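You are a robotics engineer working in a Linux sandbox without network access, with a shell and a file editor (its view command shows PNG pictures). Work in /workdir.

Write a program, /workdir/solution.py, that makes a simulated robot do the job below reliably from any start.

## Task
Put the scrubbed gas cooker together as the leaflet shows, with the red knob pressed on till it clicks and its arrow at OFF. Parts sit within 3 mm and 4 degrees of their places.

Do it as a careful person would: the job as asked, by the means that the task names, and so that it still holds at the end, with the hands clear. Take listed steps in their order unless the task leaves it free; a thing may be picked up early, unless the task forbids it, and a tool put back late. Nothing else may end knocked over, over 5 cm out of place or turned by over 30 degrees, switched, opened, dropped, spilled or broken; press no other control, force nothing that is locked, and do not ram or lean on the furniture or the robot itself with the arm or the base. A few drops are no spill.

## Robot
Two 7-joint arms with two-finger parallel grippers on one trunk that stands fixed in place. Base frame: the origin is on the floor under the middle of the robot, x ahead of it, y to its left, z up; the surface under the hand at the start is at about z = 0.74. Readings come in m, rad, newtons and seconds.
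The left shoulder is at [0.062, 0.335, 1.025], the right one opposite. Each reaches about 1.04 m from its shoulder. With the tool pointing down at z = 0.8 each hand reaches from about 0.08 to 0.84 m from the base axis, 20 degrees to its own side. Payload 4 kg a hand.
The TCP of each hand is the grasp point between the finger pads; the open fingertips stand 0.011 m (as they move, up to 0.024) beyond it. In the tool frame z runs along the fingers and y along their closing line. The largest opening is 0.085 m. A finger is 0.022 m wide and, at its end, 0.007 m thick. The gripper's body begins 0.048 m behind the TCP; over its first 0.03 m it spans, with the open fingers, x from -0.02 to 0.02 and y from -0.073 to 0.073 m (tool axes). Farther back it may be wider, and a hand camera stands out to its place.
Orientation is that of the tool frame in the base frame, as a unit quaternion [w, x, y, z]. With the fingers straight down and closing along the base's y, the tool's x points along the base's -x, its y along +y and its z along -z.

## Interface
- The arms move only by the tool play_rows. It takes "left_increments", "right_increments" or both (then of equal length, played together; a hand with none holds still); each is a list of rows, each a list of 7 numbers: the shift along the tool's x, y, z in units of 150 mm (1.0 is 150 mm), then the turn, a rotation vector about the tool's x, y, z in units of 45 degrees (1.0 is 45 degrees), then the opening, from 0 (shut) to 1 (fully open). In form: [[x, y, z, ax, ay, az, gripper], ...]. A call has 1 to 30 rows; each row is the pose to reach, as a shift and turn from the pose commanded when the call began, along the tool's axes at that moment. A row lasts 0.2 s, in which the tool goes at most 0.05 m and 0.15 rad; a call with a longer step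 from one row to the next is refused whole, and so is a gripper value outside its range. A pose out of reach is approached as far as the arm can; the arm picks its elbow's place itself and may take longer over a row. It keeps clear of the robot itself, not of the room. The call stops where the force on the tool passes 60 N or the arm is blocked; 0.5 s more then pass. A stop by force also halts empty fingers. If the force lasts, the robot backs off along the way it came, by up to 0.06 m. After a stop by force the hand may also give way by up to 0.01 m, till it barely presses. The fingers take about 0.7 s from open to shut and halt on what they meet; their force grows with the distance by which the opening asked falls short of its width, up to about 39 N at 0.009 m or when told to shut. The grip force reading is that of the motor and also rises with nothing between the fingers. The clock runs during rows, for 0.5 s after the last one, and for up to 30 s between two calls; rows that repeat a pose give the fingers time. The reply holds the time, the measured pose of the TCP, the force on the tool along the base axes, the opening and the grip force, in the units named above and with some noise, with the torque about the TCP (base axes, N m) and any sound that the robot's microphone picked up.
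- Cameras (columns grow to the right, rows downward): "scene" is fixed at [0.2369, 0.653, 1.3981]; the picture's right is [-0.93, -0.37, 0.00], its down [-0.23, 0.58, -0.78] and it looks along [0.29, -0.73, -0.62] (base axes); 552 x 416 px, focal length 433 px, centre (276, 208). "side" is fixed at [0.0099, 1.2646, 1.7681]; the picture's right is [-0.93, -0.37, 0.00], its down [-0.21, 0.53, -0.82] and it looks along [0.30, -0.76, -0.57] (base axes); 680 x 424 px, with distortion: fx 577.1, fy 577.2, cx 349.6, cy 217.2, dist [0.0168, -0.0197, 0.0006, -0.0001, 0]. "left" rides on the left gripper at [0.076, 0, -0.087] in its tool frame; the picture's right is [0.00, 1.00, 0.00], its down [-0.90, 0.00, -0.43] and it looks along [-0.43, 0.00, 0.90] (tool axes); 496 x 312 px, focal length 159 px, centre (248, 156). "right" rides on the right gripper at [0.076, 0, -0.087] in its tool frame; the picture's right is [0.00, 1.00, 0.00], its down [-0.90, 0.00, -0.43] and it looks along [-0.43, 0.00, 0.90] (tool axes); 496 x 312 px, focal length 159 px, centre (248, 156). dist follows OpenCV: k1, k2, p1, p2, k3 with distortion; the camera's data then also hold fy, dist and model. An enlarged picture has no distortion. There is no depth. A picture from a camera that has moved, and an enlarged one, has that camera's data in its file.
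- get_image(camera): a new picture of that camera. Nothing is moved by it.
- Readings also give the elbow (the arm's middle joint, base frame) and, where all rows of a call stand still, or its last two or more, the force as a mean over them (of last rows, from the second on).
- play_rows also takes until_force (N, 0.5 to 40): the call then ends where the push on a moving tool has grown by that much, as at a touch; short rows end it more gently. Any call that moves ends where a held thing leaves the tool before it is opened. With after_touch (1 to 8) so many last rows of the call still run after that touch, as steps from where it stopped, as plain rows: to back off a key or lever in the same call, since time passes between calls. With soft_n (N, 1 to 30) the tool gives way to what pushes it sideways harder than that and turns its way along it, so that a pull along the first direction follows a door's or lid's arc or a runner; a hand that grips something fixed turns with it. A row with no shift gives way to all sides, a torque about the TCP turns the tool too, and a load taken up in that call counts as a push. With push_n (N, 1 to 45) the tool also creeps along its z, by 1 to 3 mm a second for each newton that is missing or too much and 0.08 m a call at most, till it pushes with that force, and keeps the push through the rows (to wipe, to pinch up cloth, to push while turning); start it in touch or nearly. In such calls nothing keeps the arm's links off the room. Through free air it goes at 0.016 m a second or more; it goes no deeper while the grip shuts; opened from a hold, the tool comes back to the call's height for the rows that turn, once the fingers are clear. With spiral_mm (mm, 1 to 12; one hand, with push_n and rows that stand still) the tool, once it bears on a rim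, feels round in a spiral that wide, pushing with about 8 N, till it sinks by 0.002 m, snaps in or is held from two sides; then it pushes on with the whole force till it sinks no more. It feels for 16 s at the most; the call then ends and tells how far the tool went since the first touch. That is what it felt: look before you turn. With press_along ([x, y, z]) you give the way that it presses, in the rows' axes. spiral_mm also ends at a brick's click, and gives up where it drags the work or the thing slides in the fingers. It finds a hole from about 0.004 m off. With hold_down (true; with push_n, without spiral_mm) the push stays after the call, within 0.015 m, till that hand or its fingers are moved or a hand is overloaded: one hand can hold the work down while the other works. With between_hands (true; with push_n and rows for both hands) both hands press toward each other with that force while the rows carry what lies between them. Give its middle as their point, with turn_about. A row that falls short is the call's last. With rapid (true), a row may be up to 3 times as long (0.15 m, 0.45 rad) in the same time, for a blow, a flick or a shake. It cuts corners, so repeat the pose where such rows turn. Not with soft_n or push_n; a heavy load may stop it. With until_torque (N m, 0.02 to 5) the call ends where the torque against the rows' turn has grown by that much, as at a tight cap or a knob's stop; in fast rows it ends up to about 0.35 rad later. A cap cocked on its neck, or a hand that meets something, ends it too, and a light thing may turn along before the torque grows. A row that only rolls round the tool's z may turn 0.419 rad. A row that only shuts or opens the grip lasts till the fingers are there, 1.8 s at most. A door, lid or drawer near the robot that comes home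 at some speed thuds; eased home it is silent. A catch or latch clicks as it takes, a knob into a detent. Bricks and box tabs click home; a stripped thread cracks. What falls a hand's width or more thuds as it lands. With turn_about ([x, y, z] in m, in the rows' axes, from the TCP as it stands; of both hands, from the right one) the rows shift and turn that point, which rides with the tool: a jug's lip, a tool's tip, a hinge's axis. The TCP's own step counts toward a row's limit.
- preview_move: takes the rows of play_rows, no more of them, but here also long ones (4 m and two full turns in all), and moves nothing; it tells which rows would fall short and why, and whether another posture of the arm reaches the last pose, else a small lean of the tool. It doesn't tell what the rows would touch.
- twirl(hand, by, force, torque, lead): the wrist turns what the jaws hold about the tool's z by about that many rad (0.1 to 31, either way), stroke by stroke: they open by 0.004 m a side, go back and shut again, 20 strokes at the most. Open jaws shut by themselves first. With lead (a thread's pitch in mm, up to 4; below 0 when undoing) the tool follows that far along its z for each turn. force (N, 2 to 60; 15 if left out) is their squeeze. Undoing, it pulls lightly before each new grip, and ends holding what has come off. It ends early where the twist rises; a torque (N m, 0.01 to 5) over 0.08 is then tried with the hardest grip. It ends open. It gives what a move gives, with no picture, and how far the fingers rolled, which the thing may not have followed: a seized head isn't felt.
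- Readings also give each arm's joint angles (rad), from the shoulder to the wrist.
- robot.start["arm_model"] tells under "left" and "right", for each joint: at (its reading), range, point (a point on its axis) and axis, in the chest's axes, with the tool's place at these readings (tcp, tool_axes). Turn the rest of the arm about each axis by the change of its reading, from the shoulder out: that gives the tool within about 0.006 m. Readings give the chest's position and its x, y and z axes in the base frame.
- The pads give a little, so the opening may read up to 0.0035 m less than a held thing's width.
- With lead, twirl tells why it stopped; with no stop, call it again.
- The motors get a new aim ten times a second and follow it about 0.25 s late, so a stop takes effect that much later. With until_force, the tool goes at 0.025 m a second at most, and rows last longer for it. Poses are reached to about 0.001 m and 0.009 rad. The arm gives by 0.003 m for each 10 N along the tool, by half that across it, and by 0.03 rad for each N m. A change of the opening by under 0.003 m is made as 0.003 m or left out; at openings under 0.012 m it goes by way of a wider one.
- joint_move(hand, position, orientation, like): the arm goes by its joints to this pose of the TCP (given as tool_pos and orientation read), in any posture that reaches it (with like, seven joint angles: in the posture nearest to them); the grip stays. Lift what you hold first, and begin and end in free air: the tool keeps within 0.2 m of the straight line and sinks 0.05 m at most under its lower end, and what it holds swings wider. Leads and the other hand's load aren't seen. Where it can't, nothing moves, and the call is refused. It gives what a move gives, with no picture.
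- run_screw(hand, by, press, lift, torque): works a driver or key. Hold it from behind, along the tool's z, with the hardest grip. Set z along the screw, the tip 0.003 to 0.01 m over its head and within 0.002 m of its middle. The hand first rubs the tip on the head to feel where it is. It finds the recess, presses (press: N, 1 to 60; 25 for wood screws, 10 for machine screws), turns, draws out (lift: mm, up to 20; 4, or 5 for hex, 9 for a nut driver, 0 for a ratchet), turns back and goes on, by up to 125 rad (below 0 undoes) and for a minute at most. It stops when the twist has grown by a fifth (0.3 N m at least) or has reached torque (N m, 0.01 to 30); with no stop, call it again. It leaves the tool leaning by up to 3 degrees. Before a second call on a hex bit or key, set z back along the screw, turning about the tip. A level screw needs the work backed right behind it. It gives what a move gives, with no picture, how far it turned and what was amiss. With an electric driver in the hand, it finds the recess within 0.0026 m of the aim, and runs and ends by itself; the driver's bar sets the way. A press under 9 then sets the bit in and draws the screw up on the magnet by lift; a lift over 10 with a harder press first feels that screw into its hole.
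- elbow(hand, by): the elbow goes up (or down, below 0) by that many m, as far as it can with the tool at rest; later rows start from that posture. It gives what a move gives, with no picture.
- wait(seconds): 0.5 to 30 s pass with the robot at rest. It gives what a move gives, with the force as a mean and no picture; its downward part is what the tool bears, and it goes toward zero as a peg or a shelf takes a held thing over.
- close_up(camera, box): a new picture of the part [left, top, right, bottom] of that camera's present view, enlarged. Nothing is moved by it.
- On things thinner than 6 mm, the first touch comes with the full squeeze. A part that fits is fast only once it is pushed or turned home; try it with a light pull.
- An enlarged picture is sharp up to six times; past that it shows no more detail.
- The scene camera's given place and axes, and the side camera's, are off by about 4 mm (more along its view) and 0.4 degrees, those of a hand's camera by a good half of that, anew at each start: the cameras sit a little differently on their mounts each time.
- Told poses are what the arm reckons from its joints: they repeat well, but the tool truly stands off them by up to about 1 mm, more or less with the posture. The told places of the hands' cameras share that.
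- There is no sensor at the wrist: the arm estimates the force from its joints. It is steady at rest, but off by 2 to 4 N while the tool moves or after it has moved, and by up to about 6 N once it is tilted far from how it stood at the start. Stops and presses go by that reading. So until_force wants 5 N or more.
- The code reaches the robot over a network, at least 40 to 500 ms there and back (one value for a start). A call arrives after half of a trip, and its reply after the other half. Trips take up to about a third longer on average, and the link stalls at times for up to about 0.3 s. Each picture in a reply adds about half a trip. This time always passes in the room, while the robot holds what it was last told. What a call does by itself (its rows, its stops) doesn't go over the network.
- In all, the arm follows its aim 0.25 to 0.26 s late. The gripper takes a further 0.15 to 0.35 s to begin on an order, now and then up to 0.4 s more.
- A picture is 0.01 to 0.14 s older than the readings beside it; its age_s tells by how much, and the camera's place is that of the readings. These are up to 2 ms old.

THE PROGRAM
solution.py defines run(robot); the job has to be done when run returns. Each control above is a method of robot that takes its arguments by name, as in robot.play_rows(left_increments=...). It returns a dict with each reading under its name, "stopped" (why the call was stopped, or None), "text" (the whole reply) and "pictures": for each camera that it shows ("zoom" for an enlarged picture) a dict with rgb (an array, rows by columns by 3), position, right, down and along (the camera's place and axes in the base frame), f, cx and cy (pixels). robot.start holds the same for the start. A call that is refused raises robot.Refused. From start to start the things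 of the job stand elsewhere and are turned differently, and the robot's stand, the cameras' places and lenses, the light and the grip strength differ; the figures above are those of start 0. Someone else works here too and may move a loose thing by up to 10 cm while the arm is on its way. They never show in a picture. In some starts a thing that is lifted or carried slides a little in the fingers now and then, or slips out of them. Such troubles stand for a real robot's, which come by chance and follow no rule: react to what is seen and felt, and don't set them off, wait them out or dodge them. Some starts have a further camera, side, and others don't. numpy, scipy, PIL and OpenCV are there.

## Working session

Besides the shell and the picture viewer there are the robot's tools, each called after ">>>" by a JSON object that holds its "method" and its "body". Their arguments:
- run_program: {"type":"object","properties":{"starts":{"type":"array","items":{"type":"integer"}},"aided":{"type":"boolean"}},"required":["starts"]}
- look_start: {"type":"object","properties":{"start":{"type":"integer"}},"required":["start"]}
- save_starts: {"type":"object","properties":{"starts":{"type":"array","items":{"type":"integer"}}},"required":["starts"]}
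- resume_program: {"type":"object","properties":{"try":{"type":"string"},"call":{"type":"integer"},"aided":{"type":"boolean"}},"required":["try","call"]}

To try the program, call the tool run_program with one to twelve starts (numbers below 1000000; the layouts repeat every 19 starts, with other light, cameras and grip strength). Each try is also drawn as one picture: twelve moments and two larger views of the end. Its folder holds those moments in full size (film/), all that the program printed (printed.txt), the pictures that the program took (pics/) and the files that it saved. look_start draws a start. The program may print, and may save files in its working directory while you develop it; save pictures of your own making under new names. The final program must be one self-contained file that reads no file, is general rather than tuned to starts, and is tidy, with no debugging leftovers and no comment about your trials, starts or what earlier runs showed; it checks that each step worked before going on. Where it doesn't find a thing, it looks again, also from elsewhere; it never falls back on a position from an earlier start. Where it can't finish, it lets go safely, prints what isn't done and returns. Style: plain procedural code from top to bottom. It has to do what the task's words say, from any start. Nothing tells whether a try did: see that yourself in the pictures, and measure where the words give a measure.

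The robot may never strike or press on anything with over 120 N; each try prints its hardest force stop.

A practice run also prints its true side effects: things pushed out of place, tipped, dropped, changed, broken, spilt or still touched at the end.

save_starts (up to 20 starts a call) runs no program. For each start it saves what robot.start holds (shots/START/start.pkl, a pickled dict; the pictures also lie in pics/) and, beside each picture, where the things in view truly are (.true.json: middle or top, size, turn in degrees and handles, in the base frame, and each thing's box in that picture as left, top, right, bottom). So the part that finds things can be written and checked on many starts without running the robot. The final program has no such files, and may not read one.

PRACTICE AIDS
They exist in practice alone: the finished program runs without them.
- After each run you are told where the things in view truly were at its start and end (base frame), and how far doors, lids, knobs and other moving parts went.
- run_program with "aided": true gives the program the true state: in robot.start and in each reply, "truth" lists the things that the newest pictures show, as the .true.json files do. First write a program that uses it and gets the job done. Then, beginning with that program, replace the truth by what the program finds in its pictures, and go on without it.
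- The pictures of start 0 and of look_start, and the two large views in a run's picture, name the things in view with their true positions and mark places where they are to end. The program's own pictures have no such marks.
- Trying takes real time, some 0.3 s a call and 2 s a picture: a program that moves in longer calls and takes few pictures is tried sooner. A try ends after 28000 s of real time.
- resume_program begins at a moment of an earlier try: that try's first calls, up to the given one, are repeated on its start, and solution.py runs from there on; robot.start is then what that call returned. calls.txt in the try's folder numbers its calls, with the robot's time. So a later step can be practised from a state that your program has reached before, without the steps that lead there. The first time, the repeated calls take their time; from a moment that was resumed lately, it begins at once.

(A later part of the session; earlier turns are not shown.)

```bash
cd /workdir && ls && wc -l src/* && cat build.sh && cat src/1_shapes.py
```

```text
build.sh
dev
pics
runs
shots
solution.py
src
start0
  282 src/1_shapes.py
  292 src/2_vision.py
  183 src/3_motion.py
  173 src/4_finding.py
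  462 src/5_assembly.py
   21 src/8_devlib.py
   90 src/9_log.py
 1503 total
#!/bin/bash
cd /workdir
if [ "$1" = final ]; then cat src/[1-5]_*.py > solution.py; else cat src/[1-5]_*.py src/8_devlib.py src/9_log.py > solution.py; fi
python3 -c "import ast;ast.parse(open('solution.py').read())" && wc -l solution.py
"""Assemble the small gas cooker in the order of its leaflet.

Every part is found by fitting its known shape to the edges in the hand cameras' pictures. It is gripped,
measured again in the fingers beside its seat, lowered by feel, let go and looked at once more.
Lengths are in mm and angles in degrees. Poses are 4 x 4 matrices, in the base frame unless said otherwise.
"""
from functools import cache

import cv2
import numpy as np
from scipy.spatial.transform import Rotation

HANDS = ("left", "right")
SIDE = {"left": 1, "right": -1}
UP = np.array([0.0, 0.0, 1.0])
TABLE_HEIGHT = 740.0
BODY_HEIGHT = 72.0
FULL_OPENING = 85.0

state = {}      # the robot, its newest readings and what is known of each hand and its camera
things = {}     # name -> last measured pose of everything that is not in a hand


# ---------------------------------------------------------------- geometry

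def spin(axis, angle):
    return Rotation.from_euler(axis, angle, degrees=True).as_matrix()


def frame(rotation=np.eye(3), position=(0, 0, 0)):
    pose = np.eye(4)
    pose[:3, :3], pose[:3, 3] = rotation, position
    return pose


def shifted(pose, shift):
    return frame(pose[:3, :3], pose[:3, 3] + shift)


def turned(pose, rotation, about):
    return frame(rotation @ pose[:3, :3], about + rotation @ (pose[:3, 3] - about))


def to_base(pose, points):
    return np.asarray(points, float) @ pose[:3, :3].T + pose[:3, 3]


def to_local(pose, points):
    return (points - pose[:3, 3]) @ pose[:3, :3]


def first_of(entry):
    return entry[0]


def wrap(angle, period=360):
    return (angle + period / 2) % period - period / 2


def other_hand(hand):
    return HANDS[hand == "left"]


def bearing(vector):
    return np.degrees(np.arctan2(vector[1], vector[0]))


def tilt_of(pose):
    return np.degrees(np.arccos(np.clip(pose[2, 2], -1, 1)))


def swing_and_twist(rotation):
    """Split a rotation into a turn about z and the lean (a level rotation vector) that comes before it."""
    x, y, z, w = Rotation.from_matrix(rotation).as_quat()
    twist = wrap(2 * np.degrees(np.arctan2(z, w)))
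    return Rotation.from_matrix(spin("z", -twist) @ rotation).as_rotvec(), twist


def yaw_of(pose):
    return swing_and_twist(pose[:3, :3])[1]


def midway(pose, other, about):
    """The mean of two poses, taken at a point given in their own frame."""
    turn = Rotation.from_matrix(other[:3, :3] @ pose[:3, :3].T).as_rotvec() / 2
    centre = to_base(pose, about)
    return shifted(turned(pose, Rotation.from_rotvec(turn).as_matrix(), centre), (to_base(other, about) - centre) / 2)


def aim(heading, pitch=0):
    """Tool rotation with the camera toward the heading and the fingers down, pitched that way."""
    return spin("z", heading) @ spin("y", -pitch) @ np.diag([1.0, -1.0, -1.0])


# ---------------------------------------------------------------- shapes
# A shape is solid where its rings (inner radius, outer radius, bottom, top) and its boxes (x from, x to,
# y from, y to, bottom, top, turn about z) are. Its edges are rows of a point and the edge's direction there.

def circle(radius, z, centre=(0, 0)):
    a = np.linspace(0, 2 * np.pi, int(np.clip(4 * radius, 12, 72)), endpoint=False)
    return np.c_[centre[0] + radius * np.cos(a), centre[1] + radius * np.sin(a), z + 0 * a,
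                 -np.sin(a), np.cos(a), 0 * a]


def line(start, end, spacing=3.0):
    start, span = np.array(start, float), np.subtract(end, start)
    length = np.linalg.norm(span)
    count = max(1, int(length / spacing))
    along = (np.arange(count) + 1) / (count + 1)
    return np.c_[start + along[:, None] * span, np.tile(span / length, (count, 1))]


def polygon(corners, z, spacing=3.0):
    return np.vstack([line((*a, z), (*b, z), spacing) for a, b in zip(corners, corners[1:] + corners[:1])])


def box_edges(box, spacing):
    x0, x1, y0, y1, z0, z1, turn = box
    corners = [(x0, y0), (x1, y0), (x1, y1), (x0, y1)]
    edges = np.vstack([polygon(corners, z0, spacing), polygon(corners, z1, spacing)]
                      + [line((*c, z0), (*c, z1), spacing) for c in corners])
    return np.c_[edges[:, :3] @ spin("z", turn).T, edges[:, 3:] @ spin("z", turn).T]


def make_shape(rings=(), boxes=(), edges=(), spacing=None, walls=(), skin=(), tone=None, period=0,
               outline=(), spots=None, dull=False, rests=()):
    """walls: round walls whose sides show as edges; skin: points that have the colour tone;
    period: turn after which it looks the same (0 if round); outline: edges too soft to measure by;
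    spots: centre and radius of each close picture that it takes to measure the thing;
    dull: its edges show only against the background;
    rests: the ways it may lie after a fall, as how far it has tipped over and rolled about its own axis."""
    edges = np.vstack(list(edges) + [box_edges(box, spacing) for box in boxes if spacing])
    outline = np.vstack([edges] + list(outline))
    corners = [np.array([x, y, z]) @ spin("z", box[6]).T
               for box in boxes for x in box[0:2] for y in box[2:4] for z in box[4:6]]
    hull = np.vstack([outline[:, :3]] + corners)
    centre = np.r_[0, 0, (hull[:, 2].min() + hull[:, 2].max()) / 2]
    radius = np.linalg.norm(hull - centre, axis=1).max()
    return {"rings": rings, "boxes": [(np.array(b[0:6:2]), np.array(b[1:6:2]), spin("z", b[6])) for b in boxes],
            "edges": edges, "outline": outline, "hull": hull, "walls": walls, "tone": tone, "period": period,
            "skin": np.vstack([np.zeros((0, 6))] + list(skin))[::4, :3],
            "centre": centre, "radius": radius, "spots": spots or [(centre, radius)], "dull": dull,
            "rests": [(0, 0), *rests]}


SPINDLE = (77.3, -128.0)
ARROW = [(0, y, 26) for y in (5, 7, 9)]
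STAND_ARM = [(77, 86.8, -2.2, 2.2, 11.5, 55.5), (47, 86.8, -2.2, 2.2, 55.5, 68), (33.5, 47, -2.2, 2.2, 53.4, 58)]

SHAPES = {
    "table": make_shape(boxes=[(-2000, 2000, -2000, 2000, -50, 0, 0)], edges=[circle(1, -25)],
                        outline=[circle(2000, -25)]),
    "body": make_shape(
        rings=[(15.6, 35.6, 0, 6)],
        boxes=[(-120, 120, -158, 102, -BODY_HEIGHT, 0, 0), (75, 79.6, -130.3, -125.7, 0, 11.7, 0)],
        edges=[circle(35.7, 6.9), circle(16.8, 7), circle(15.6, 5.4), circle(2.1, 11.7, SPINDLE),
               circle(4.35, 0, (50, -127.3)), circle(2.25, 0, (56.3, -144.8)),
               polygon([(42.3, -151), (112.3, -151), (112.3, -81), (42.3, -81)], 0),
               polygon([(77.3, -107.4), (81.1, -99.6), (73.5, -99.6)], 0, 2)],
        outline=[polygon([(-119, -157), (119, -157), (119, 101), (-119, 101)], -1, 8)],
        skin=[line((103, -145, 0), (103, -87, 0), 2), line((50, -115, 0), (50, -87, 0), 2),
              line((66, -143, 0), (100, -143, 0), 2)],
        tone="black", period=360, spots=[(np.array([0, 0, 7]), 38), (np.array([77, -116, 0]), 50)]),
    "drip dish": make_shape(
        rings=[(37.2, 67, 0, 1)] + [(66.4 + 0.52 * z, 67.6 + 0.52 * z, z, z + 2) for z in range(0, 13, 2)],
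        edges=[circle(74.1, 14), circle(66.3, 1), circle(37.2, 0.4)]),
    "mixing tube": make_shape(
        rings=[(21.7, 28, 37, 56), (20.7, 22, 50, 55.7), (0, 28, 37, 50), (0, 15, 0.8, 37)],
        edges=[circle(28, 56.1), circle(28, 36.7), circle(21.7, 56.9), circle(20.7, 55.7), circle(11.9, 50),
               circle(28, 50.3), circle(15, 0.8), circle(15, 37)],
        walls=[(28, 37, 56), (15, 1, 37)], skin=[circle(7, 50), circle(3, 50)], tone="black",
        rests=[(69, 0), (90, 0), (180, 0)]),
    "brass flame ring": make_shape(
        rings=[(10.8, 28.9, 6, 15.9), (11.7, 25.5, 15, 19), (10.8, 20, 0, 6)],
        edges=[circle(28.9, 15.9), circle(28.9, 6), circle(25.5, 19), circle(11.7, 19), circle(20, 0),
               circle(10.8, 0)],
        walls=[(28.9, 6, 16)], skin=[circle(17, 19), circle(27, 17.9), circle(24, 6), circle(16, 0)], tone="brass",
        rests=[(180, 0), (90, 0)]),
    "burner cap": make_shape(
        rings=[(0, 19.85, 10.4, 16.6), (0, 10, 0, 10.4)],
        edges=[circle(19.85, 16.6), circle(19.85, 10.4), circle(10, 0)],
        skin=[circle(r, z) for r in (6, 15) for z in (16.6, 10.4)], tone="black", dull=True,
        rests=[(180, 0), (47, 0), (90, 0)]),
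    "pot stand": make_shape(
        rings=[(76.1, 80.8, 0, 11.5)], boxes=[(*box, turn) for box in STAND_ARM for turn in (45, 135, 225, 315)],
        edges=[circle(r, z) for r in (76.1, 80.8) for z in (0, 11.5)], spacing=6,
        skin=[circle(78.5, 11.5), circle(78.5, 0)], tone="black", period=90, dull=True),
    "tea pan ring": make_shape(
        rings=[(38.1, 45.15, 0, 9.9)], boxes=[(20.3, 38.1, -1.8, 1.8, 2.5, 9.9, turn) for turn in (0, 120, 240)],
        edges=[circle(r, z) for r in (38.1, 45.15) for z in (0, 9.9)], spacing=2,
        skin=[circle(41.6, 9.9), circle(41.6, 0)], tone="black", period=120, dull=True,
        rests=[(20, roll) for roll in range(0, 120, 30)]),
    "red knob": make_shape(
        rings=[(0, 18, 0, 12.2)], boxes=[(-4.7, 4.7, -17, 17, 12.2, 25.6, 0)],
        edges=[circle(18, 0), circle(18, 12.2), circle(3, 0),
               polygon([(0, 16.1), (3.8, 2.9), (-3.8, 2.9)], 26, 0.8)],
        spacing=2.5, walls=[(18, 0, 12)], skin=[circle(13, 12.2), circle(13, 0), circle(18, 6)], tone="red",
        period=360, rests=[(180, 0), (135, 0)] + [(92, roll) for roll in range(0, 180, 30)]),
}


def footing(shape, pose):
    """The point under a shape's middle that is level with its lowest point."""
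    return np.r_[to_base(pose, shape["centre"])[:2], to_base(pose, shape["hull"])[:, 2].min()]


def resting_poses(shape, rest, place, step):
    """The poses, a step apart about the vertical, in which a shape lies in this way on the ground at a place."""
    tipped = frame(spin("y", rest[0]) @ spin("z", rest[1]))
    span = 360 if rest[0] % 180 else shape["period"] or 1
    return [frame(spin("z", yaw), place) @ shifted(tipped, -footing(shape, tipped)) for yaw in np.arange(0, span, step)]


def finger_reach(width):
    """How far the fingertips stand beyond the TCP at this opening."""
    return min(np.sqrt(57 ** 2 - (width / 2 - 6) ** 2) - 33, 23.5)


@cache
def hand_shape(width):
    """The gripper and its camera in the tool frame."""
    tip, half = finger_reach(width), width / 2
    pad = [(-11, 11, half, half + 7, tip - 38, tip), (-9, 9, half + 7, half + 14, tip - 38, tip - 7),
           (-19, 19, half * 0.8, half + 22, tip - 58, tip - 36), (-20, 20, 0, 50 + half / 2, -80, tip - 55)]
    boxes = [(*box, turn) for box in pad for turn in (0, 180)]
    boxes += [(-40, 40, -48, 48, -200, -62, 0), (40, 98, -30, 30, -125, -92, 0)]
    return make_shape(boxes=boxes, edges=[box_edges(box, 5 if box[5] > tip - 10 else 15) for box in boxes])


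def fingertip_shape(width):
    """The edges of the open fingertips that stand out against the table in the hand's own camera."""
    edges = []
    for side in (1, -1):
        inner, outer, tip = side * width / 2, side * (width / 2 + 6.8), finger_reach(width)
        edges += [line((10.55, outer, tip - 6), (10.55, outer, tip - 1.5), 0.7),
                  line((9, inner, tip), (9, outer, tip), 0.6), line((6, inner, tip), (-6, inner, tip), 1),
                  line((-10.55, inner, tip - 4), (-10.55, inner, tip - 24), 1.5)]
    return make_shape(edges=edges)


def distance_to(shape, points):
    """Distance of each point, in the shape's frame, from the shape; below zero inside it."""
    radial = np.c_[np.hypot(points[:, 0], points[:, 1]), points[:, 2]]
    beyond = [np.maximum((r0 or -r1, z0) - radial, radial - (r1, z1)) for r0, r1, z0, z1 in shape["rings"]]
    beyond += [np.maximum(low - points @ turn, points @ turn - high) for low, high, turn in shape["boxes"]]
    return np.min([np.linalg.norm(np.maximum(b, 0), axis=1) + np.minimum(b.max(axis=1), 0) for b in beyond], axis=0)


def gap_between(shape, pose, other, other_pose):
    return min(distance_to(other, to_local(other_pose, to_base(pose, shape["hull"]))).min(),
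               distance_to(shape, to_local(pose, to_base(other_pose, other["hull"]))).min())


def clearance(shape, pose, others, gap=30):
    """Smallest gap between a shape at a pose and the named poses of other things, up to the gap given."""
    points = to_base(pose, shape["hull"])
    for name, other_pose in others.items():
        other = SHAPES[name]
        if np.linalg.norm(points - to_base(other_pose, other["centre"]), axis=1).min() - other["radius"] < gap + 20:
            gap = min(gap, gap_between(shape, pose, other, other_pose))
    return gap


def hidden_by(shape, pose, points, eye, grow):
    """Which points the shape, grown all round by so much, hides from the eye."""
    start = to_local(pose, points)
    ray = to_local(pose, eye) - start + 1e-7
    hidden = np.zeros(len(points), bool)
    share = (((shape["centre"] - start) * ray).sum(axis=1) / (ray ** 2).sum(axis=1)).clip(0, 1)
    if (np.linalg.norm(start + share[:, None] * ray - shape["centre"], axis=1) > shape["radius"] + grow + 3).all():
        return hidden
    for low, high, turn in shape["boxes"]:
        a, b = (low - grow - start @ turn) / (ray @ turn), (high + grow - start @ turn) / (ray @ turn)
        hidden |= np.minimum(a, b).max(axis=1).clip(0, None) < np.maximum(a, b).min(axis=1).clip(None, 0.85)
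    nearest = -(start[:, :2] * ray[:, :2]).sum(axis=1) / (ray[:, :2] ** 2).sum(axis=1)
    for r0, r1, z0, z1 in shape["rings"]:
        a, b = (z0 - grow - start[:, 2]) / ray[:, 2], (z1 + grow - start[:, 2]) / ray[:, 2]
        enter, leave = np.minimum(a, b).clip(0, 1), np.maximum(a, b).clip(0, 1)
        radii = [np.linalg.norm(start[:, :2] + t[:, None] * ray[:, :2], axis=1)
                 for t in (enter, leave, nearest.clip(enter, leave))]
        hidden |= (enter < leave) & (radii[2] < r1 + grow) & (np.maximum(radii[0], radii[1]) > r0 - grow)
    return hidden
```

```bash
cd /workdir && cat src/2_vision.py
```

```text
# ---------------------------------------------------------------- pictures

REACHES = (5, 4, 2.5, 2, 1.5, 1, 1, 0.7, 0.5, 0.5)      # how far an edge is looked for, round by round


def camera_pose(picture):
    axes = np.array([picture["right"], picture["down"], picture["along"]]).T
    return frame(Rotation.from_matrix(axes).as_matrix(), 1000 * np.array(picture["position"]))


def make_view(hand, picture, tool=None):
    """A picture with its camera's true pose, the tool's pose and the shape of the hand when it was taken."""
    own = state[hand]
    tool = camera_pose(picture) @ np.linalg.inv(own["told mount"]) if tool is None else tool
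    return {"hand": hand, "tool": tool, "camera": tool @ own["mount"], "f": picture["f"],
            "centre": np.array([picture["cx"], picture["cy"]]) - 0.5, "size": np.array(picture["rgb"].shape[1::-1]),
            "image": 100 * np.sqrt(picture["rgb"].astype(np.float32) / 255), "gripper": hand_shape(width_of(hand))}


def planned_view(hand, tool):
    """What the hand's whole picture would cover with the tool at this pose."""
    return make_view(hand, state["robot"].start["pictures"][hand], tool)


def look(hand, point=None, radius=0):
    """A new picture from the hand's camera, enlarged to the ball of this radius round the point."""
    if point is not None:
        whole = planned_view(hand, tool_pose(hand))
        local = to_local(whole["camera"], point)
        half = whole["f"] * radius * np.linalg.norm(local) / local[2] ** 2
        half = whole["size"] * max(half / whole["size"][1], 1 / 12)
        if local[2] > 0 and half[1] < 0.45 * whole["size"][1]:
            middle = np.clip(project(whole, point), half, whole["size"] - half)
            box = [int(round(v)) for v in (*(middle - half), *(middle + half))]
            return make_view(hand, state["robot"].close_up(camera=hand, box=box)["pictures"]["zoom"])
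    return make_view(hand, state["robot"].get_image(camera=hand)["pictures"][hand])


def look_at(hand, name, pose, margin):
    return [look(hand, to_base(pose, centre), radius + margin) for centre, radius in SHAPES[name]["spots"]]


def project(view, points):
    local = to_local(view["camera"], points)
    return view["f"] * local[..., :2] / np.maximum(local[..., 2:], 1) + view["centre"]


def pixels_per_mm(view, point):
    return view["f"] / max(to_local(view["camera"], point)[2], 1)


def sample(image, pixels):
    """Bilinear values of an image at an array of pixel positions; zero outside."""
    flat = np.asarray(pixels, np.float32).reshape(-1, 2)
    padded = np.vstack([flat, np.zeros((1024 - len(flat) % 1024, 2), np.float32)]).reshape(-1, 1024, 2)
    values = cv2.remap(image, padded, None, cv2.INTER_LINEAR).reshape(padded.size // 2, -1)
    return values[:len(flat)].reshape(*pixels.shape[:-1], values.shape[1])


def in_picture(view, points):
    pixels = project(view, points)
    return ((pixels > 3) & (pixels < view["size"] - 4)).all(axis=-1)


def in_sight(view, shape, pose, points, others, margin=0):
    """Which points of a shape show in a view, past the shape itself, the hand and the other things."""
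    eye = view["camera"][:3, 3]
    seen = in_picture(view, points) & ~hidden_by(shape, pose, points, eye, -0.25)
    if shape["rings"]:
        seen &= ~hidden_by(view["gripper"], view["tool"], points, eye, 0.3 + margin)
    for name, other_pose in others.items():
        if name == "body":
            seen &= ~hidden_by(SHAPES[name], shifted(other_pose, -3 * UP), points, eye, 1.2)
        elif name != "table":
            seen &= ~hidden_by(SHAPES[name], other_pose, points, eye, margin)
    return seen


def visible_edges(view, shape, pose, others, key="edges"):
    """Points and directions, in the base frame, of the shape's edges that show in a view."""
    eye = to_local(pose, view["camera"][:3, 3])
    edges = [shape[key]]
    for radius, z0, z1 in shape["walls"]:
        if np.hypot(*eye[:2]) > 2 * radius:
            for side in (1, -1):
                a = np.arctan2(eye[1], eye[0]) + side * np.arccos(radius / np.hypot(*eye[:2]))
                edges.append(line(*[(radius * np.cos(a), radius * np.sin(a), z) for z in (z0, z1)], 1.5))
    edges = np.vstack(edges)
    points, directions = to_base(pose, edges[:, :3]), edges[:, 3:] @ pose[:3, :3].T
    rays = points - view["camera"][:3, 3]
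    rays /= np.linalg.norm(rays, axis=1, keepdims=True)
    across = np.cross(rays, directions)
    seen = (np.linalg.norm(across, axis=1) > 0.37) & in_sight(view, shape, pose, points, others)
    if shape["dull"]:
        seen &= ~np.all([hidden_by(shape, pose, points + 120 * rays + side * across, view["camera"][:3, 3], 0)
                         for side in (0.5, -0.5)], axis=0)
    return points[seen], directions[seen]


def edge_field(view, shrink):
    """The picture's edges, shrunk by a factor, as strength times cosine and sine of twice their direction."""
    if shrink not in view:
        image = cv2.GaussianBlur(view["image"], (0, 0), 0.55 * shrink)
        gx, gy = (cv2.Sobel(image, cv2.CV_32F, *order) * shrink / 8 for order in ((1, 0), (0, 1)))
        field = np.dstack([(gy * gy - gx * gx).sum(axis=2), -2 * (gx * gy).sum(axis=2)])
        power = np.linalg.norm(field, axis=2, keepdims=True) + 1e-6
        view[shrink] = cv2.GaussianBlur(field / (power + 3 * np.sqrt(power)), (0, 0), 0.6 * shrink)
    return view[shrink]


def tone_match(view, tone, points):
    """How well, from 0 to 1, the picture has this tone at each point, judged against the table's colour."""
    colour = (sample(view["image"], project(view, points)) / state[view["hand"]]["table colour"]) ** 2 + 0.02
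    red, green, blue = np.moveaxis(colour, -1, 0)
    measure = {"black": np.minimum((0.72 - red) / 0.2, (1.6 - red / blue) / 0.2),
               "red": np.minimum((red / green - 1.15) / 0.2, (1.5 - green / blue) / 0.2),
               "brass": np.maximum((green / blue - 1.2) / 0.25, green - 2.5)}[tone]
    return measure.clip(0, 1)


def sweep(view, shape, pose, shifts, step, others):
    """Score, for each of many shifts of a pose about this step apart, how well the picture agrees."""
    scores = np.ones(len(shifts))
    skin = to_base(pose, shape["skin"])
    skin = skin[in_sight(view, shape, pose, skin, others)]
    if len(skin):
        scores = tone_match(view, shape["tone"], skin[::len(skin) // 16 + 1] + shifts[:, None]).mean(axis=1)
    points, directions = visible_edges(view, shape, pose, others, "outline")
    likely = np.flatnonzero(scores > 0.3)
    if len(points) < 15:
        return 0 * scores
    scale = pixels_per_mm(view, to_base(pose, shape["centre"]))
    apart = np.sort(np.unique((project(view, points) // (2 * scale)) @ (1, 1e4), return_index=True)[1])
    points, directions = (rows[apart[::len(apart) // 150 + 1]] for rows in (points, directions))
    field = edge_field(view, max(1, round(0.8 * step * scale)))
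    agreement = np.zeros(len(shifts))
    for batch in np.array_split(likely, len(likely) // 2000 + 1):
        moved = points + shifts[batch, None]
        pixels = project(view, moved)
        dx, dy = np.moveaxis(project(view, moved + directions) - pixels, -1, 0)
        cosine, sine = np.moveaxis(sample(field, pixels), -1, 0)
        agreement[batch] = ((cosine * (dx * dx - dy * dy) + sine * 2 * dx * dy) / (dx * dx + dy * dy + 1e-9)).mean(1)
    return scores * agreement


def level_grid(reach, step):
    ticks = np.arange(-reach, reach + 0.01, step)
    return np.array([(x, y, 0) for x in ticks for y in ticks])


def best_of(views, shape, poses, shifts, step, others):
    """The best match among these poses, each tried at all the shifts, with its score."""
    scores = np.array([sum(sweep(view, shape, pose, shifts, step, others) for view in views) for pose in poses])
    which, shift = np.unravel_index(scores.argmax(), scores.shape)
    return scores.max(), shifted(poses[which], shifts[shift])


def nearest_edges(view, pixels, normals, reach):
    """Offset along each normal to the picture's most telling edge within reach, and its strength from 0 to 1."""
    if "smooth" not in view:
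        view["smooth"] = cv2.GaussianBlur(view["image"], (0, 0), 0.8)
        view["grain"] = np.median(np.linalg.norm(np.diff(view["smooth"], axis=0), axis=2))
    offsets = np.arange(-np.ceil(reach) - 1.5, np.ceil(reach) + 1.6, 0.5)
    track = pixels[:, None] + offsets[:, None] * normals[:, None]
    aside = (normals[:, ::-1] * (1, -1))[:, None]
    profile = sum(sample(view["smooth"], (track + k * aside).clip(0, view["size"] - 1)) for k in (-1.2, 0, 1.2)) / 3
    slope = np.linalg.norm(profile[:, 3:] - profile[:, :-3], axis=2) / 1.5
    before, here, after, offsets = slope[:, :-2], slope[:, 1:-1], slope[:, 2:], offsets[2:-3] + 0.25
    merit = ((here >= before) & (here > after)) * here * np.exp(-0.5 * (offsets / (0.6 * reach)) ** 2)
    pick = np.arange(len(pixels)), merit.argmax(axis=1)
    fine = 0.25 * (before - after)[pick] / np.minimum((before - 2 * here + after)[pick], -1e-6)
    strength = ((here[pick] - 1.5 * view["grain"]) / 2.5).clip(0, 1) * (merit[pick] > 0)
    return offsets[pick[1]] + fine.clip(-0.5, 0.5), strength


def fit(views, shape, pose, spread, others, axes=np.eye(3), reaches=REACHES):
    """Move a pose till the shape's edges lie on those of the pictures. spread tells how far it may be off,
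    along and about the axes. Gives the pose and the share of its edges that the worst picture confirms."""
    stiffness = 1 / np.r_[spread[:3], np.radians(spread[3:])] ** 2
    moved = np.zeros(6)
    for reach in reaches:
        matrix, pull, shares = np.diag(stiffness), -stiffness * moved, []
        centre = to_base(pose, shape["centre"])
        for view in views:
            points, directions = visible_edges(view, shape, pose, others)
            if len(points) < 15:
                continue
            pixels, scale = project(view, points), pixels_per_mm(view, points.mean(axis=0))
            normals = (project(view, points + 0.1 * directions) - pixels)[:, ::-1] * (-1, 1)
            normals /= np.linalg.norm(normals, axis=1, keepdims=True) + 1e-9
            offset, strength = nearest_edges(view, pixels, normals, max(reach * scale, 1.5))
            weight = strength / (1 + (offset / (0.35 * reach * scale + 0.4)) ** 2) ** 2 / (0.5 + (0.4 * scale) ** 2)
            weight *= min(1, 60 / len(points))
            slope = np.stack([((project(view, points + 0.1 * e) - pixels) * normals).sum(axis=1) / 0.1
                              for e in np.eye(3)], axis=1)
            jacobian = np.c_[slope @ axes, np.cross(points - centre, slope) @ axes]
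            matrix += jacobian.T @ (weight[:, None] * jacobian)
            pull += jacobian.T @ (weight * offset)
            shares.append(np.mean(np.minimum(2 * strength, 1) * (np.abs(offset) < 0.3 * scale + 0.4)))
        step = np.linalg.solve(matrix, pull)
        moved += step
        pose = shifted(turned(pose, Rotation.from_rotvec(axes @ step[3:]).as_matrix(), centre), axes @ step[:3])
    return pose, min(shares, default=0) * min(1, 1.3 * skin_match(views[-1], shape, pose, others))


def measure(views, shape, pose, spread, others, axes=np.eye(3), tries=12):
    """Fit a shape from several first guesses within the spread, till one of them is well confirmed.
    Of fits that are about as good, the one nearest to the given pose is taken."""
    chance, centre, results = np.random.default_rng(0), to_base(pose, shape["centre"]), []
    for attempt in range(tries):
        off = chance.normal(size=6) * spread * (attempt > 1)
        turn = Rotation.from_rotvec(axes @ off[3:], degrees=True).as_matrix()
        guess = shifted(turned(pose, turn, centre), axes @ off[:3])
        result, quality = fit(views, shape, guess, spread, others, axes, REACHES[2 * (attempt == 0):])
        turn = Rotation.from_matrix(result[:3, :3] @ pose[:3, :3].T).as_rotvec(degrees=True)
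        off = np.r_[(to_base(result, shape["centre"]) - centre) @ axes, turn @ axes] / np.maximum(spread, 1)
        results.append((quality - 0.03 * np.linalg.norm(off), result, quality))
        if attempt and max(entry[2] for entry in results) > 0.9:
            break
    return max(results, key=first_of)[1:]


def skin_match(view, shape, pose, others):
    skin = to_base(pose, shape["skin"])
    skin = skin[in_sight(view, shape, pose, skin, others, 3)]
    return tone_match(view, shape["tone"], skin).mean() if len(skin) > 4 else 1.0


def all_but(*names):
    return {name: pose for name, pose in things.items() if name not in names}


def spins_of(shape, pose, step, span):
    """The pose turned about the vertical in steps, by up to the span either way."""
    if not shape["period"] and abs(pose[2, 2]) > 0.999:
        return [pose]
    return [turned(pose, spin("z", angle), to_base(pose, shape["centre"])) for angle in range(-span, span + 1, step)]


def arrow_ahead(view, pose):
    """The knob's pose, or that turned by half a turn, whichever has the white arrow where it shows."""
    options = (pose, pose @ frame(spin("z", 180)))
    if not all(in_sight(view, SHAPES["red knob"], option, to_base(option, ARROW), {}).any() for option in options):
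        return pose
    colours = [sample(view["image"], project(view, to_base(option, ARROW))).sum(axis=0) + 1 for option in options]
    return options[np.argmax([(green + blue) / red for red, green, blue in colours])]


def stem_shows(view, pose):
    """Whether the upper face of the cap's disc is uneven, as it is when the cap lies upside down."""
    points = level_grid(14, 1)
    points = to_base(pose, points[np.linalg.norm(points, axis=1) < 14.5] + (0, 0, 16.6 if pose[2, 2] > 0 else 10.4))
    points = points[~hidden_by(view["gripper"], view["tool"], points, view["camera"][:3, 3], 4)]
    fine, coarse = (cv2.GaussianBlur(view["image"], (0, 0), blur * pixels_per_mm(view, pose[:3, 3]))
                    for blur in (0.5, 1.5))
    return len(points) > 100 and sample(fine - coarse, project(view, points)).mean(axis=1).std() > 0.5


def on_ground(places):
    """The points on the table, give or take a tray, or on the cooker's top that lie under these places."""
    places = np.c_[places[:, :2], np.full(len(places), things["table"][2, 3] + 2)]
    if "body" in things:
        on_cooker = distance_to(SHAPES["body"], to_local(things["body"], places + 10 * UP)) < 0
        places[on_cooker, 2] = things["body"][2, 3]
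    return places


def search(view, name, rests):
    """Likely poses of a thing anywhere on the table or the cooker, each with its score."""
    shape, others, found = SHAPES[name], all_but(name), []
    step, turn = (5.0, 4) if name == "body" else (3.5, 20)
    x, y = np.meshgrid(np.arange(280, 920, step), np.arange(-700, 700, step), indexing="ij")
    places = np.c_[x.ravel(), y.ravel(), np.full(x.size, things["table"][2, 3])]
    places = places if name == "body" else on_ground(places)
    rays = places - view["camera"][:3, 3]
    places = places[in_picture(view, places) & (np.hypot(rays[:, 0], rays[:, 1]) < -1.25 * rays[:, 2])]
    bare = {**view, "gripper": hand_shape(0), "tool": frame()}
    for rest in rests if len(places) else ():
        middle = places.mean(axis=0)
        poses = resting_poses(shape, rest, middle, turn)
        scores = np.array([sweep(bare, shape, pose, places - middle, step, {}) for pose in poses])
        best = scores.max(axis=0)
        for _ in range(3):
            peak = best.argmax()
            pose = shifted(poses[scores[:, peak].argmax()], places[peak] - middle)
            best[np.linalg.norm(places - places[peak], axis=1) < 25] = 0
            _, pose = best_of([view], shape, spins_of(shape, pose, turn // 2, turn), level_grid(6, 2), step, others)
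            pose, _ = fit([view], shape, pose, (8, 8, 1, 0.01, 0.01, 10), others, reaches=(6, 5, 4, 3))
            found.append((sweep(view, shape, pose, np.zeros((1, 3)), 1, others)[0], pose))
    return found
```

```bash
cd /workdir && cat src/3_motion.py src/4_finding.py
```

```text
# ---------------------------------------------------------------- motion

UPPER_ARM, FOREARM, WRIST_TO_TCP = 420, 314, 310


def tool_pose(hand):
    w, x, y, z = state["reading"][hand + "_orientation"]
    return frame(Rotation.from_quat([x, y, z, w]).as_matrix(), 1000 * np.array(state["reading"][hand + "_tool_pos"]))


def width_of(hand):
    return 1000 * state["reading"][hand + "_width"]


def play(hand, poses, **options):
    """Run the tool through these poses, one a row. Tells why the call was stopped, if it was."""
    own, start, rows = state[hand], tool_pose(hand), []
    for pose in poses:
        turn = Rotation.from_matrix(start[:3, :3].T @ pose[:3, :3]).as_rotvec(degrees=True)
        rows.append([*to_local(start, pose[:3, 3]) / 150, *turn / 45, own["opening"] / FULL_OPENING])
    reply = state["robot"].play_rows(**{hand + "_increments": np.array(rows).tolist()}, **options)
    state["reading"], load = reply, own["load"]
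    state["clicked"] |= any("heard" in text and "snap" in text for text in reply["text"].splitlines())
    if load and load["sure"] and ("left the tool" in (reply["stopped"] or "") or width_of(hand) < 0.6 * load["width"]):
        load["sure"] = False
        raise RuntimeError(f"the {load['name']} slipped in the fingers")
    return reply["stopped"]


def between(start, goal, share):
    """A pose part way to the goal; the hand never rolls through its backward heading."""
    (lean0, twist0), (lean1, twist1) = (swing_and_twist(pose[:3, :3] @ aim(0).T) for pose in (start, goal))
    lean = Rotation.from_rotvec(lean0 + share * (lean1 - lean0)).as_matrix()
    return frame(spin("z", twist0 + share * (twist1 - twist0)) @ lean @ aim(0),
                 start[:3, 3] + share * (goal[:3, 3] - start[:3, 3]))


def move(hand, goal, step=30, **options):
    """Go straight to a pose, so many mm a row. Tells whether a touch (until_force) ended the move."""
    while True:
        start = tool_pose(hand)
        turn = 20 * Rotation.from_matrix(between(start, goal, 0.05)[:3, :3] @ start[:3, :3].T).magnitude()
        count = int(max(np.linalg.norm(goal[:3, 3] - start[:3, 3]) / step, turn / 0.11)) + 1
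        shares = [k / count for k in range(1, min(count, 25) + 1)]
        stopped = play(hand, [between(start, goal, share) for share in shares], **options)
        if stopped and "left the tool" in stopped:
            continue
        if stopped:
            if "until_force" in options:
                return True
            raise RuntimeError(f"the {hand} arm was stopped on its way")
        if np.linalg.norm(tool_pose(hand)[:3, 3] - between(start, goal, shares[-1])[:3, 3]) > 25:
            state[hand]["twisted"] = True
            raise RuntimeError(f"the {hand} arm fell short of its goal")
        if count <= 25:
            return False


def settle(hand, goal, within):
    """Trim the tool onto a nearby pose, heeding the level error most."""
    for _ in range(4):
        now = tool_pose(hand)
        turn = Rotation.from_matrix(goal[:3, :3] @ now[:3, :3].T).magnitude()
        if np.linalg.norm((goal[:3, 3] - now[:3, 3]) * (1, 1, 0.4)) < within and turn < 0.012:
            return
        move(hand, goal, 10)
    if np.linalg.norm(goal[:3, 3] - tool_pose(hand)[:3, 3]) > 3:
        state[hand]["twisted"] = True
        raise RuntimeError(f"the {hand} arm cannot reach its goal")


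def set_opening(hand, opening):
    if opening != state[hand]["opening"]:
        state[hand]["opening"] = opening
        play(hand, [tool_pose(hand)])


def hand_clearance(hand, tool, enough=30):
    """Smallest gap between everything known and the hand with its load, at this pose of the tool."""
    load = state[hand]["load"]
    gap = clearance(hand_shape(round(width_of(hand))), tool, things, enough)
    return clearance(SHAPES[load["name"]], tool @ load["pose"], things, gap) if load else gap


def cross(hand, goal, opening, margin):
    """Go to a pose by rising as far as it takes to clear everything, crossing over, and sinking.
    The fingers take a new opening on the way over."""
    start, step = tool_pose(hand), 22 if state[hand]["load"] else 40
    for height in np.arange(min(start[2, 3], goal[2, 3]), 1100, 10):
        first, last = (shifted(pose, max(height - pose[2, 3], 0) * UP) for pose in (start, goal))
        length = np.linalg.norm(last[:3, 3] - first[:3, 3])
        way = [between(first, last, share) for share in np.linspace(0, 1, 5 + int(length / 25))]
        if all(np.linalg.norm(shoulder_to_wrist(hand, tool)) > 262
               and hand_clearance(hand, tool, margin + 1) > min(margin, 7 + length / 12) for tool in way):
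            break
    if first[2, 3] > start[2, 3] + 3:
        move(hand, first, 15)
    state[hand]["opening"] = opening or state[hand]["opening"]
    move(hand, last, step)
    if last[2, 3] > goal[2, 3]:
        move(hand, goal, 15)


def travel(hand, goal, opening=None, margin=20):
    """Cross to a pose; if the arm cannot follow that way, unfold it and come from the resting place."""
    try:
        cross(hand, goal, opening, margin)
    except RuntimeError:
        if not state[hand]["twisted"]:
            raise
        unfold(hand)
        cross(hand, goal, opening, margin)


def twist_of(tool):
    """How far the hand is rolled from having its camera ahead."""
    return swing_and_twist(tool[:3, :3] @ aim(0).T)[1]


def shoulder_to_wrist(hand, tool):
    return tool[:3, 3] - WRIST_TO_TCP * tool[:3, 2] - (62, 335 * SIDE[hand], 1025)


def strain(hand, tool):
    """How awkward a pose of the tool is for the arm, with its elbow up; infinite where it is out of reach."""
    to_wrist = shoulder_to_wrist(hand, tool)
    stretch, twist = np.linalg.norm(to_wrist), twist_of(tool)
    roll = abs(twist - bearing(to_wrist))
    if not 275 < stretch < 720 or to_wrist[0] < 120 or max(roll, abs(twist)) > 150:
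        return np.inf
    dip = np.arccos((stretch ** 2 + FOREARM ** 2 - UPPER_ARM ** 2) / (2 * stretch * FOREARM))
    forearm = spin("z", bearing(to_wrist)) @ spin("y", np.degrees(dip - np.arcsin(to_wrist[2] / stretch)))[:, 0]
    bend = np.degrees(np.arccos(np.clip(forearm @ tool[:3, 2], -1, 1)))
    if bend > 110:
        return np.inf
    return (roll / 110) ** 2 + sum(max(excess, 0) ** 2 for excess in
                                   ((stretch - 650) / 40, (340 - stretch) / 40, (bend - 90) / 10))


def hands_for(point):
    """Both hands, the one with the nearer shoulder first."""
    return sorted(HANDS, key=lambda hand: -SIDE[hand] * point[1])


def nearest_hand(point):
    """The hand that is already at work near a point, or else the one on that side."""
    near = [hand for hand in HANDS if np.linalg.norm(tool_pose(hand)[:3, 3] - point) < 130]
    return (near + hands_for(point))[0]


def resting_pose(hand):
    return frame(aim(0, 15), (400, 420 * SIDE[hand], 1020))


def use(hand):
    """Make room for a hand by sending the other one to its resting place."""
    other = other_hand(hand)
    if np.linalg.norm(tool_pose(other)[:3, 3] - resting_pose(other)[:3, 3]) > 20:
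        travel(other, resting_pose(other))


def get_ready(hand):
    """Note how the hand's camera is said to be mounted."""
    mount = np.linalg.inv(tool_pose(hand)) @ camera_pose(state["robot"].start["pictures"][hand])
    state[hand] = {"told mount": mount, "mount": mount, "calibrated": False, "twisted": False,
                   "opening": FULL_OPENING, "load": None}


def unfold(hand):
    """Rise clear of the work and go to the resting place by the joints, which undoes any twisted posture."""
    tool, goal = tool_pose(hand), resting_pose(hand)
    if tool[2, 3] < goal[2, 3]:
        slant = (goal[:3, 3] - tool[:3, 3]) * (0.2, 0.2, 1)
        play(hand, [shifted(tool, slant * (share ** 2, share ** 2, share)) for share in np.linspace(0, 1, 20)])
    if tool_pose(hand)[2, 3] < goal[2, 3] - 50:
        raise RuntimeError(f"the {hand} arm cannot rise")
    x, y, z, w = Rotation.from_matrix(goal[:3, :3]).as_quat()
    state["reading"] = state["robot"].joint_move(
        hand=hand, position=(goal[:3, 3] / 1000).tolist(), orientation=[float(v) for v in (w, x, y, z)],
        like=[0, 0, 0, 2, 0, 0.9, 0])
    state[hand]["twisted"] = False


# ---------------------------------------------------------------- finding things

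LOOKOUTS = [(550, 260), (550, -260), (430, -380), (430, 380), (430, -100), (430, 100), (680, -330), (680, 330),
            (640, 0), (560, -520), (560, 520)]
LOOKOUT_HEIGHT = 400
TILES = [(-30, -130), (-30, 130), (140, -130), (140, 130)]      # round a lookout, the enlarged pictures' middles
CONFIRMED = 0.45        # share of a shape's edges that a picture has to confirm


def bring_camera(hand, eye):
    """Put the open hand's camera at this point, or as little above it as is safe, looking down."""
    use(hand)
    set_opening(hand, FULL_OPENING)
    options = []
    for rise in range(0, 121, 20):
        for heading in range(-60, 61, 20):
            for pitch in range(-5, 46, 10):
                rotation = aim(heading, pitch)
                tool = frame(rotation, eye + rise * UP - rotation @ state[hand]["mount"][:3, 3])
                options.append((strain(hand, tool) + ((pitch - 20) / 15) ** 2 + (heading / 60) ** 2 + rise / 15, tool))
    for cost, tool in sorted(options, key=first_of):
        if cost < np.inf and hand_clearance(hand, tool) > 25:
            return travel(hand, tool)
    raise RuntimeError(f"the {hand} camera cannot get a view")


def calibrate(hand):
    """Correct the camera's mount by where the open fingertips show in its picture."""
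    view = look(hand, to_base(tool_pose(hand), (0, 0, 5)), 38)
    tips, quality = fit([view], fingertip_shape(width_of(hand)), view["tool"], (2.5, 2.5, 2.5, 0.2, 0.2, 0.2), {},
                        view["tool"][:3, :3], (6, 5, 4, 3, 2, 1, 0.7, 0.5, 0.5))
    if quality > 0.9:
        state[hand].update(mount=np.linalg.inv(tips) @ view["camera"], calibrated=True)


def overview(place):
    """A whole picture from high above a place on the table."""
    hand = hands_for(place)[0]
    bring_camera(hand, np.array([place[0], place[1], things["table"][2, 3] + LOOKOUT_HEIGHT]))
    if not state[hand]["calibrated"]:
        calibrate(hand)
    view = look(hand)
    table = level_grid(150, 10) + (520, 300 * SIDE[hand], things["table"][2, 3])
    table = table[in_picture(view, table) & ~hidden_by(view["gripper"], view["tool"], table, view["camera"][:3, 3], 5)]
    state[hand].setdefault("table colour", np.median(sample(view["image"], project(view, table)), axis=0))
    return view


def on_cooker():
    """The names of the cooker's body and of the parts that have been fitted to it."""
    return ("body", *state["fitted"])


def note(name, pose):
    """Take a new pose of a thing. The cooker and what sits on it shift together, and keep their heights."""
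    if state["fitted"] and name in on_cooker():
        change = frame(spin("z", yaw_of(pose) - yaw_of(things[name])))
        change[:2, 3] = (pose[:3, 3] - to_base(change, things[name][:3, 3]))[:2]
        for other in on_cooker():
            things[other] = change @ things[other]
    else:
        things[name] = pose


def refine(views, name, pose):
    """Measure a thing from a first guess; it is let lean only where that fits clearly better."""
    shape, others = SHAPES[name], all_but(name)
    pose, quality = measure(views, shape, pose, (2.5, 2.5, 2.5, 0.01, 0.01, 2.5), others)
    if name == "red knob":
        pose, quality = measure(views, shape, arrow_ahead(views[0], pose), (1, 1, 1, 0.01, 0.01, 2), others)
    if quality < 0.8 and name not in on_cooker():
        leaning, better = measure(views, shape, pose, (3, 3, 3, 6, 6, 4), others, tries=25)
        if better > quality + 0.15:
            return leaning, better
    return pose, quality


def evidence(views, name, pose, quality):
    """How much speaks for a pose: confirmed edges count for it, missing ones against it."""
    return (quality - 0.35) * sum(len(visible_edges(view, SHAPES[name], pose, all_but(name))[0]) for view in views)


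def readings_of(views, name, pose):
    """The poses near this one that the pictures bear out best, whichever way up the thing may lie."""
    shape, others, shifts = SHAPES[name], all_but(name), level_grid(18, 2)
    results = [refine(views, name, pose)]
    if results[0][1] < 0.9 or pose[2, 2] < 0.9999:
        groups = [spins_of(shape, pose, 4, 12)]
        if name not in on_cooker():
            groups += [resting_poses(shape, rest, footing(shape, pose), 12) for rest in shape["rests"]]
        guesses = sorted((best_of(views, shape, poses, shifts, 2, others) for poses in groups), key=first_of)
        results += [refine(views, name, guess) for _, guess in guesses[-3:]]
    results.sort(key=lambda result: -evidence(views, name, *result))
    return [pose for pose, quality in results[:2] if quality > 0.7 * CONFIRMED]


def agreed_pose(sides, name, options):
    """Of these poses the one that the pictures from both sides confirm best, as the mean of both; or None."""
    shape, results = SHAPES[name], []
    for option in options:
        fits = [refine(views, name, option) for views in sides]
        poses = [pose for pose, _ in fits]
        if poses[0][:3, 0] @ poses[1][:3, 0] < 0:
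            poses[1] = poses[1] @ frame(spin("z", 180))
        if (min(quality for _, quality in fits) > CONFIRMED
                and np.linalg.norm(to_base(poses[0], shape["centre"]) - to_base(poses[1], shape["centre"])) < 6):
            total = sum(evidence(views, name, *result) for views, result in zip(sides, fits))
            results.append((total * (1.1 if abs(option[2, 2]) > 0.9999 else 1), midway(*poses, shape["centre"])))
    if not results:
        return None
    pose = max(results, key=first_of)[1]
    if name == "burner cap" and abs(pose[2, 2]) > 0.4:
        if any(stem_shows(views[0], pose) for views in sides) != (pose[2, 2] < 0):
            return pose @ frame(spin("x", 180), (0, 0, 27))
    return pose


def inspect(name, pose):
    """Measure a thing near this pose from two sides. Tells whether it is there."""
    centre = np.mean([to_base(pose, spot) for spot, _ in SHAPES[name]["spots"]], axis=0)
    hand, sides, options = nearest_hand(centre), [], []
    for side in sorted((-50, 50), key=lambda side: abs(centre[1] + side - tool_pose(hand)[1, 3])):
        bring_camera(hand, centre + (-20, side, 170))
        sides.append(look_at(hand, name, pose, 12 if sides else 22))
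        options += readings_of(sides[-1], name, pose)
        if not options:
            return False
        pose = options[0]
    pose = agreed_pose(sides, name, options)
    if pose is not None:
        note(name, pose)
        state["views"] = sides[0] + sides[1]
    return pose is not None


def candidates(views, name, rests):
    """The search's best matches that do not lie inside something else."""
    shape, poses = SHAPES[name], []
    others = all_but(name, "table", "body", *(on_cooker() if name in on_cooker() else ()))
    for score, pose in sorted((entry for view in views for entry in search(view, name, rests)), key=first_of)[::-1]:
        if score > 0.25 and clearance(shape, pose, others) > -6 and all(
                np.linalg.norm(footing(shape, pose) - footing(shape, better)) > 15 for better in poses):
            poses.append(pose)
    return poses[:3]


def locate(name):
    """Measure a thing where it was last seen; failing that, search for it from one lookout after another."""
    lookouts = list(LOOKOUTS)
    if name in things:
        if inspect(name, things[name]):
            return
        last = things[name][:2, 3]
        lookouts = [last.clip((430, -520), (680, 520))] + sorted(lookouts, key=lambda p: np.linalg.norm(p - last))
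    for place in lookouts:
        views = [overview(place)]
        if SHAPES[name]["radius"] < 60:
            views = [look(views[0]["hand"], point, 130) for point in on_ground(np.add(place, TILES))]
        if any(inspect(name, pose) for pose in candidates(views, name, SHAPES[name]["rests"])):
            return
    raise RuntimeError(f"the {name} was not found")


def survey():
    """Get a first idea of where everything is, and measure the cooker and with it the table's height."""
    views = [overview(place) for place in LOOKOUTS[:2]]
    for name in ("body", *PARTS):
        for pose in candidates(views, name, [(0, 0)])[:1]:
            things[name] = pose
    locate("body")
    things["table"] = frame(position=(0, 0, things["body"][2, 3] - BODY_HEIGHT))
```

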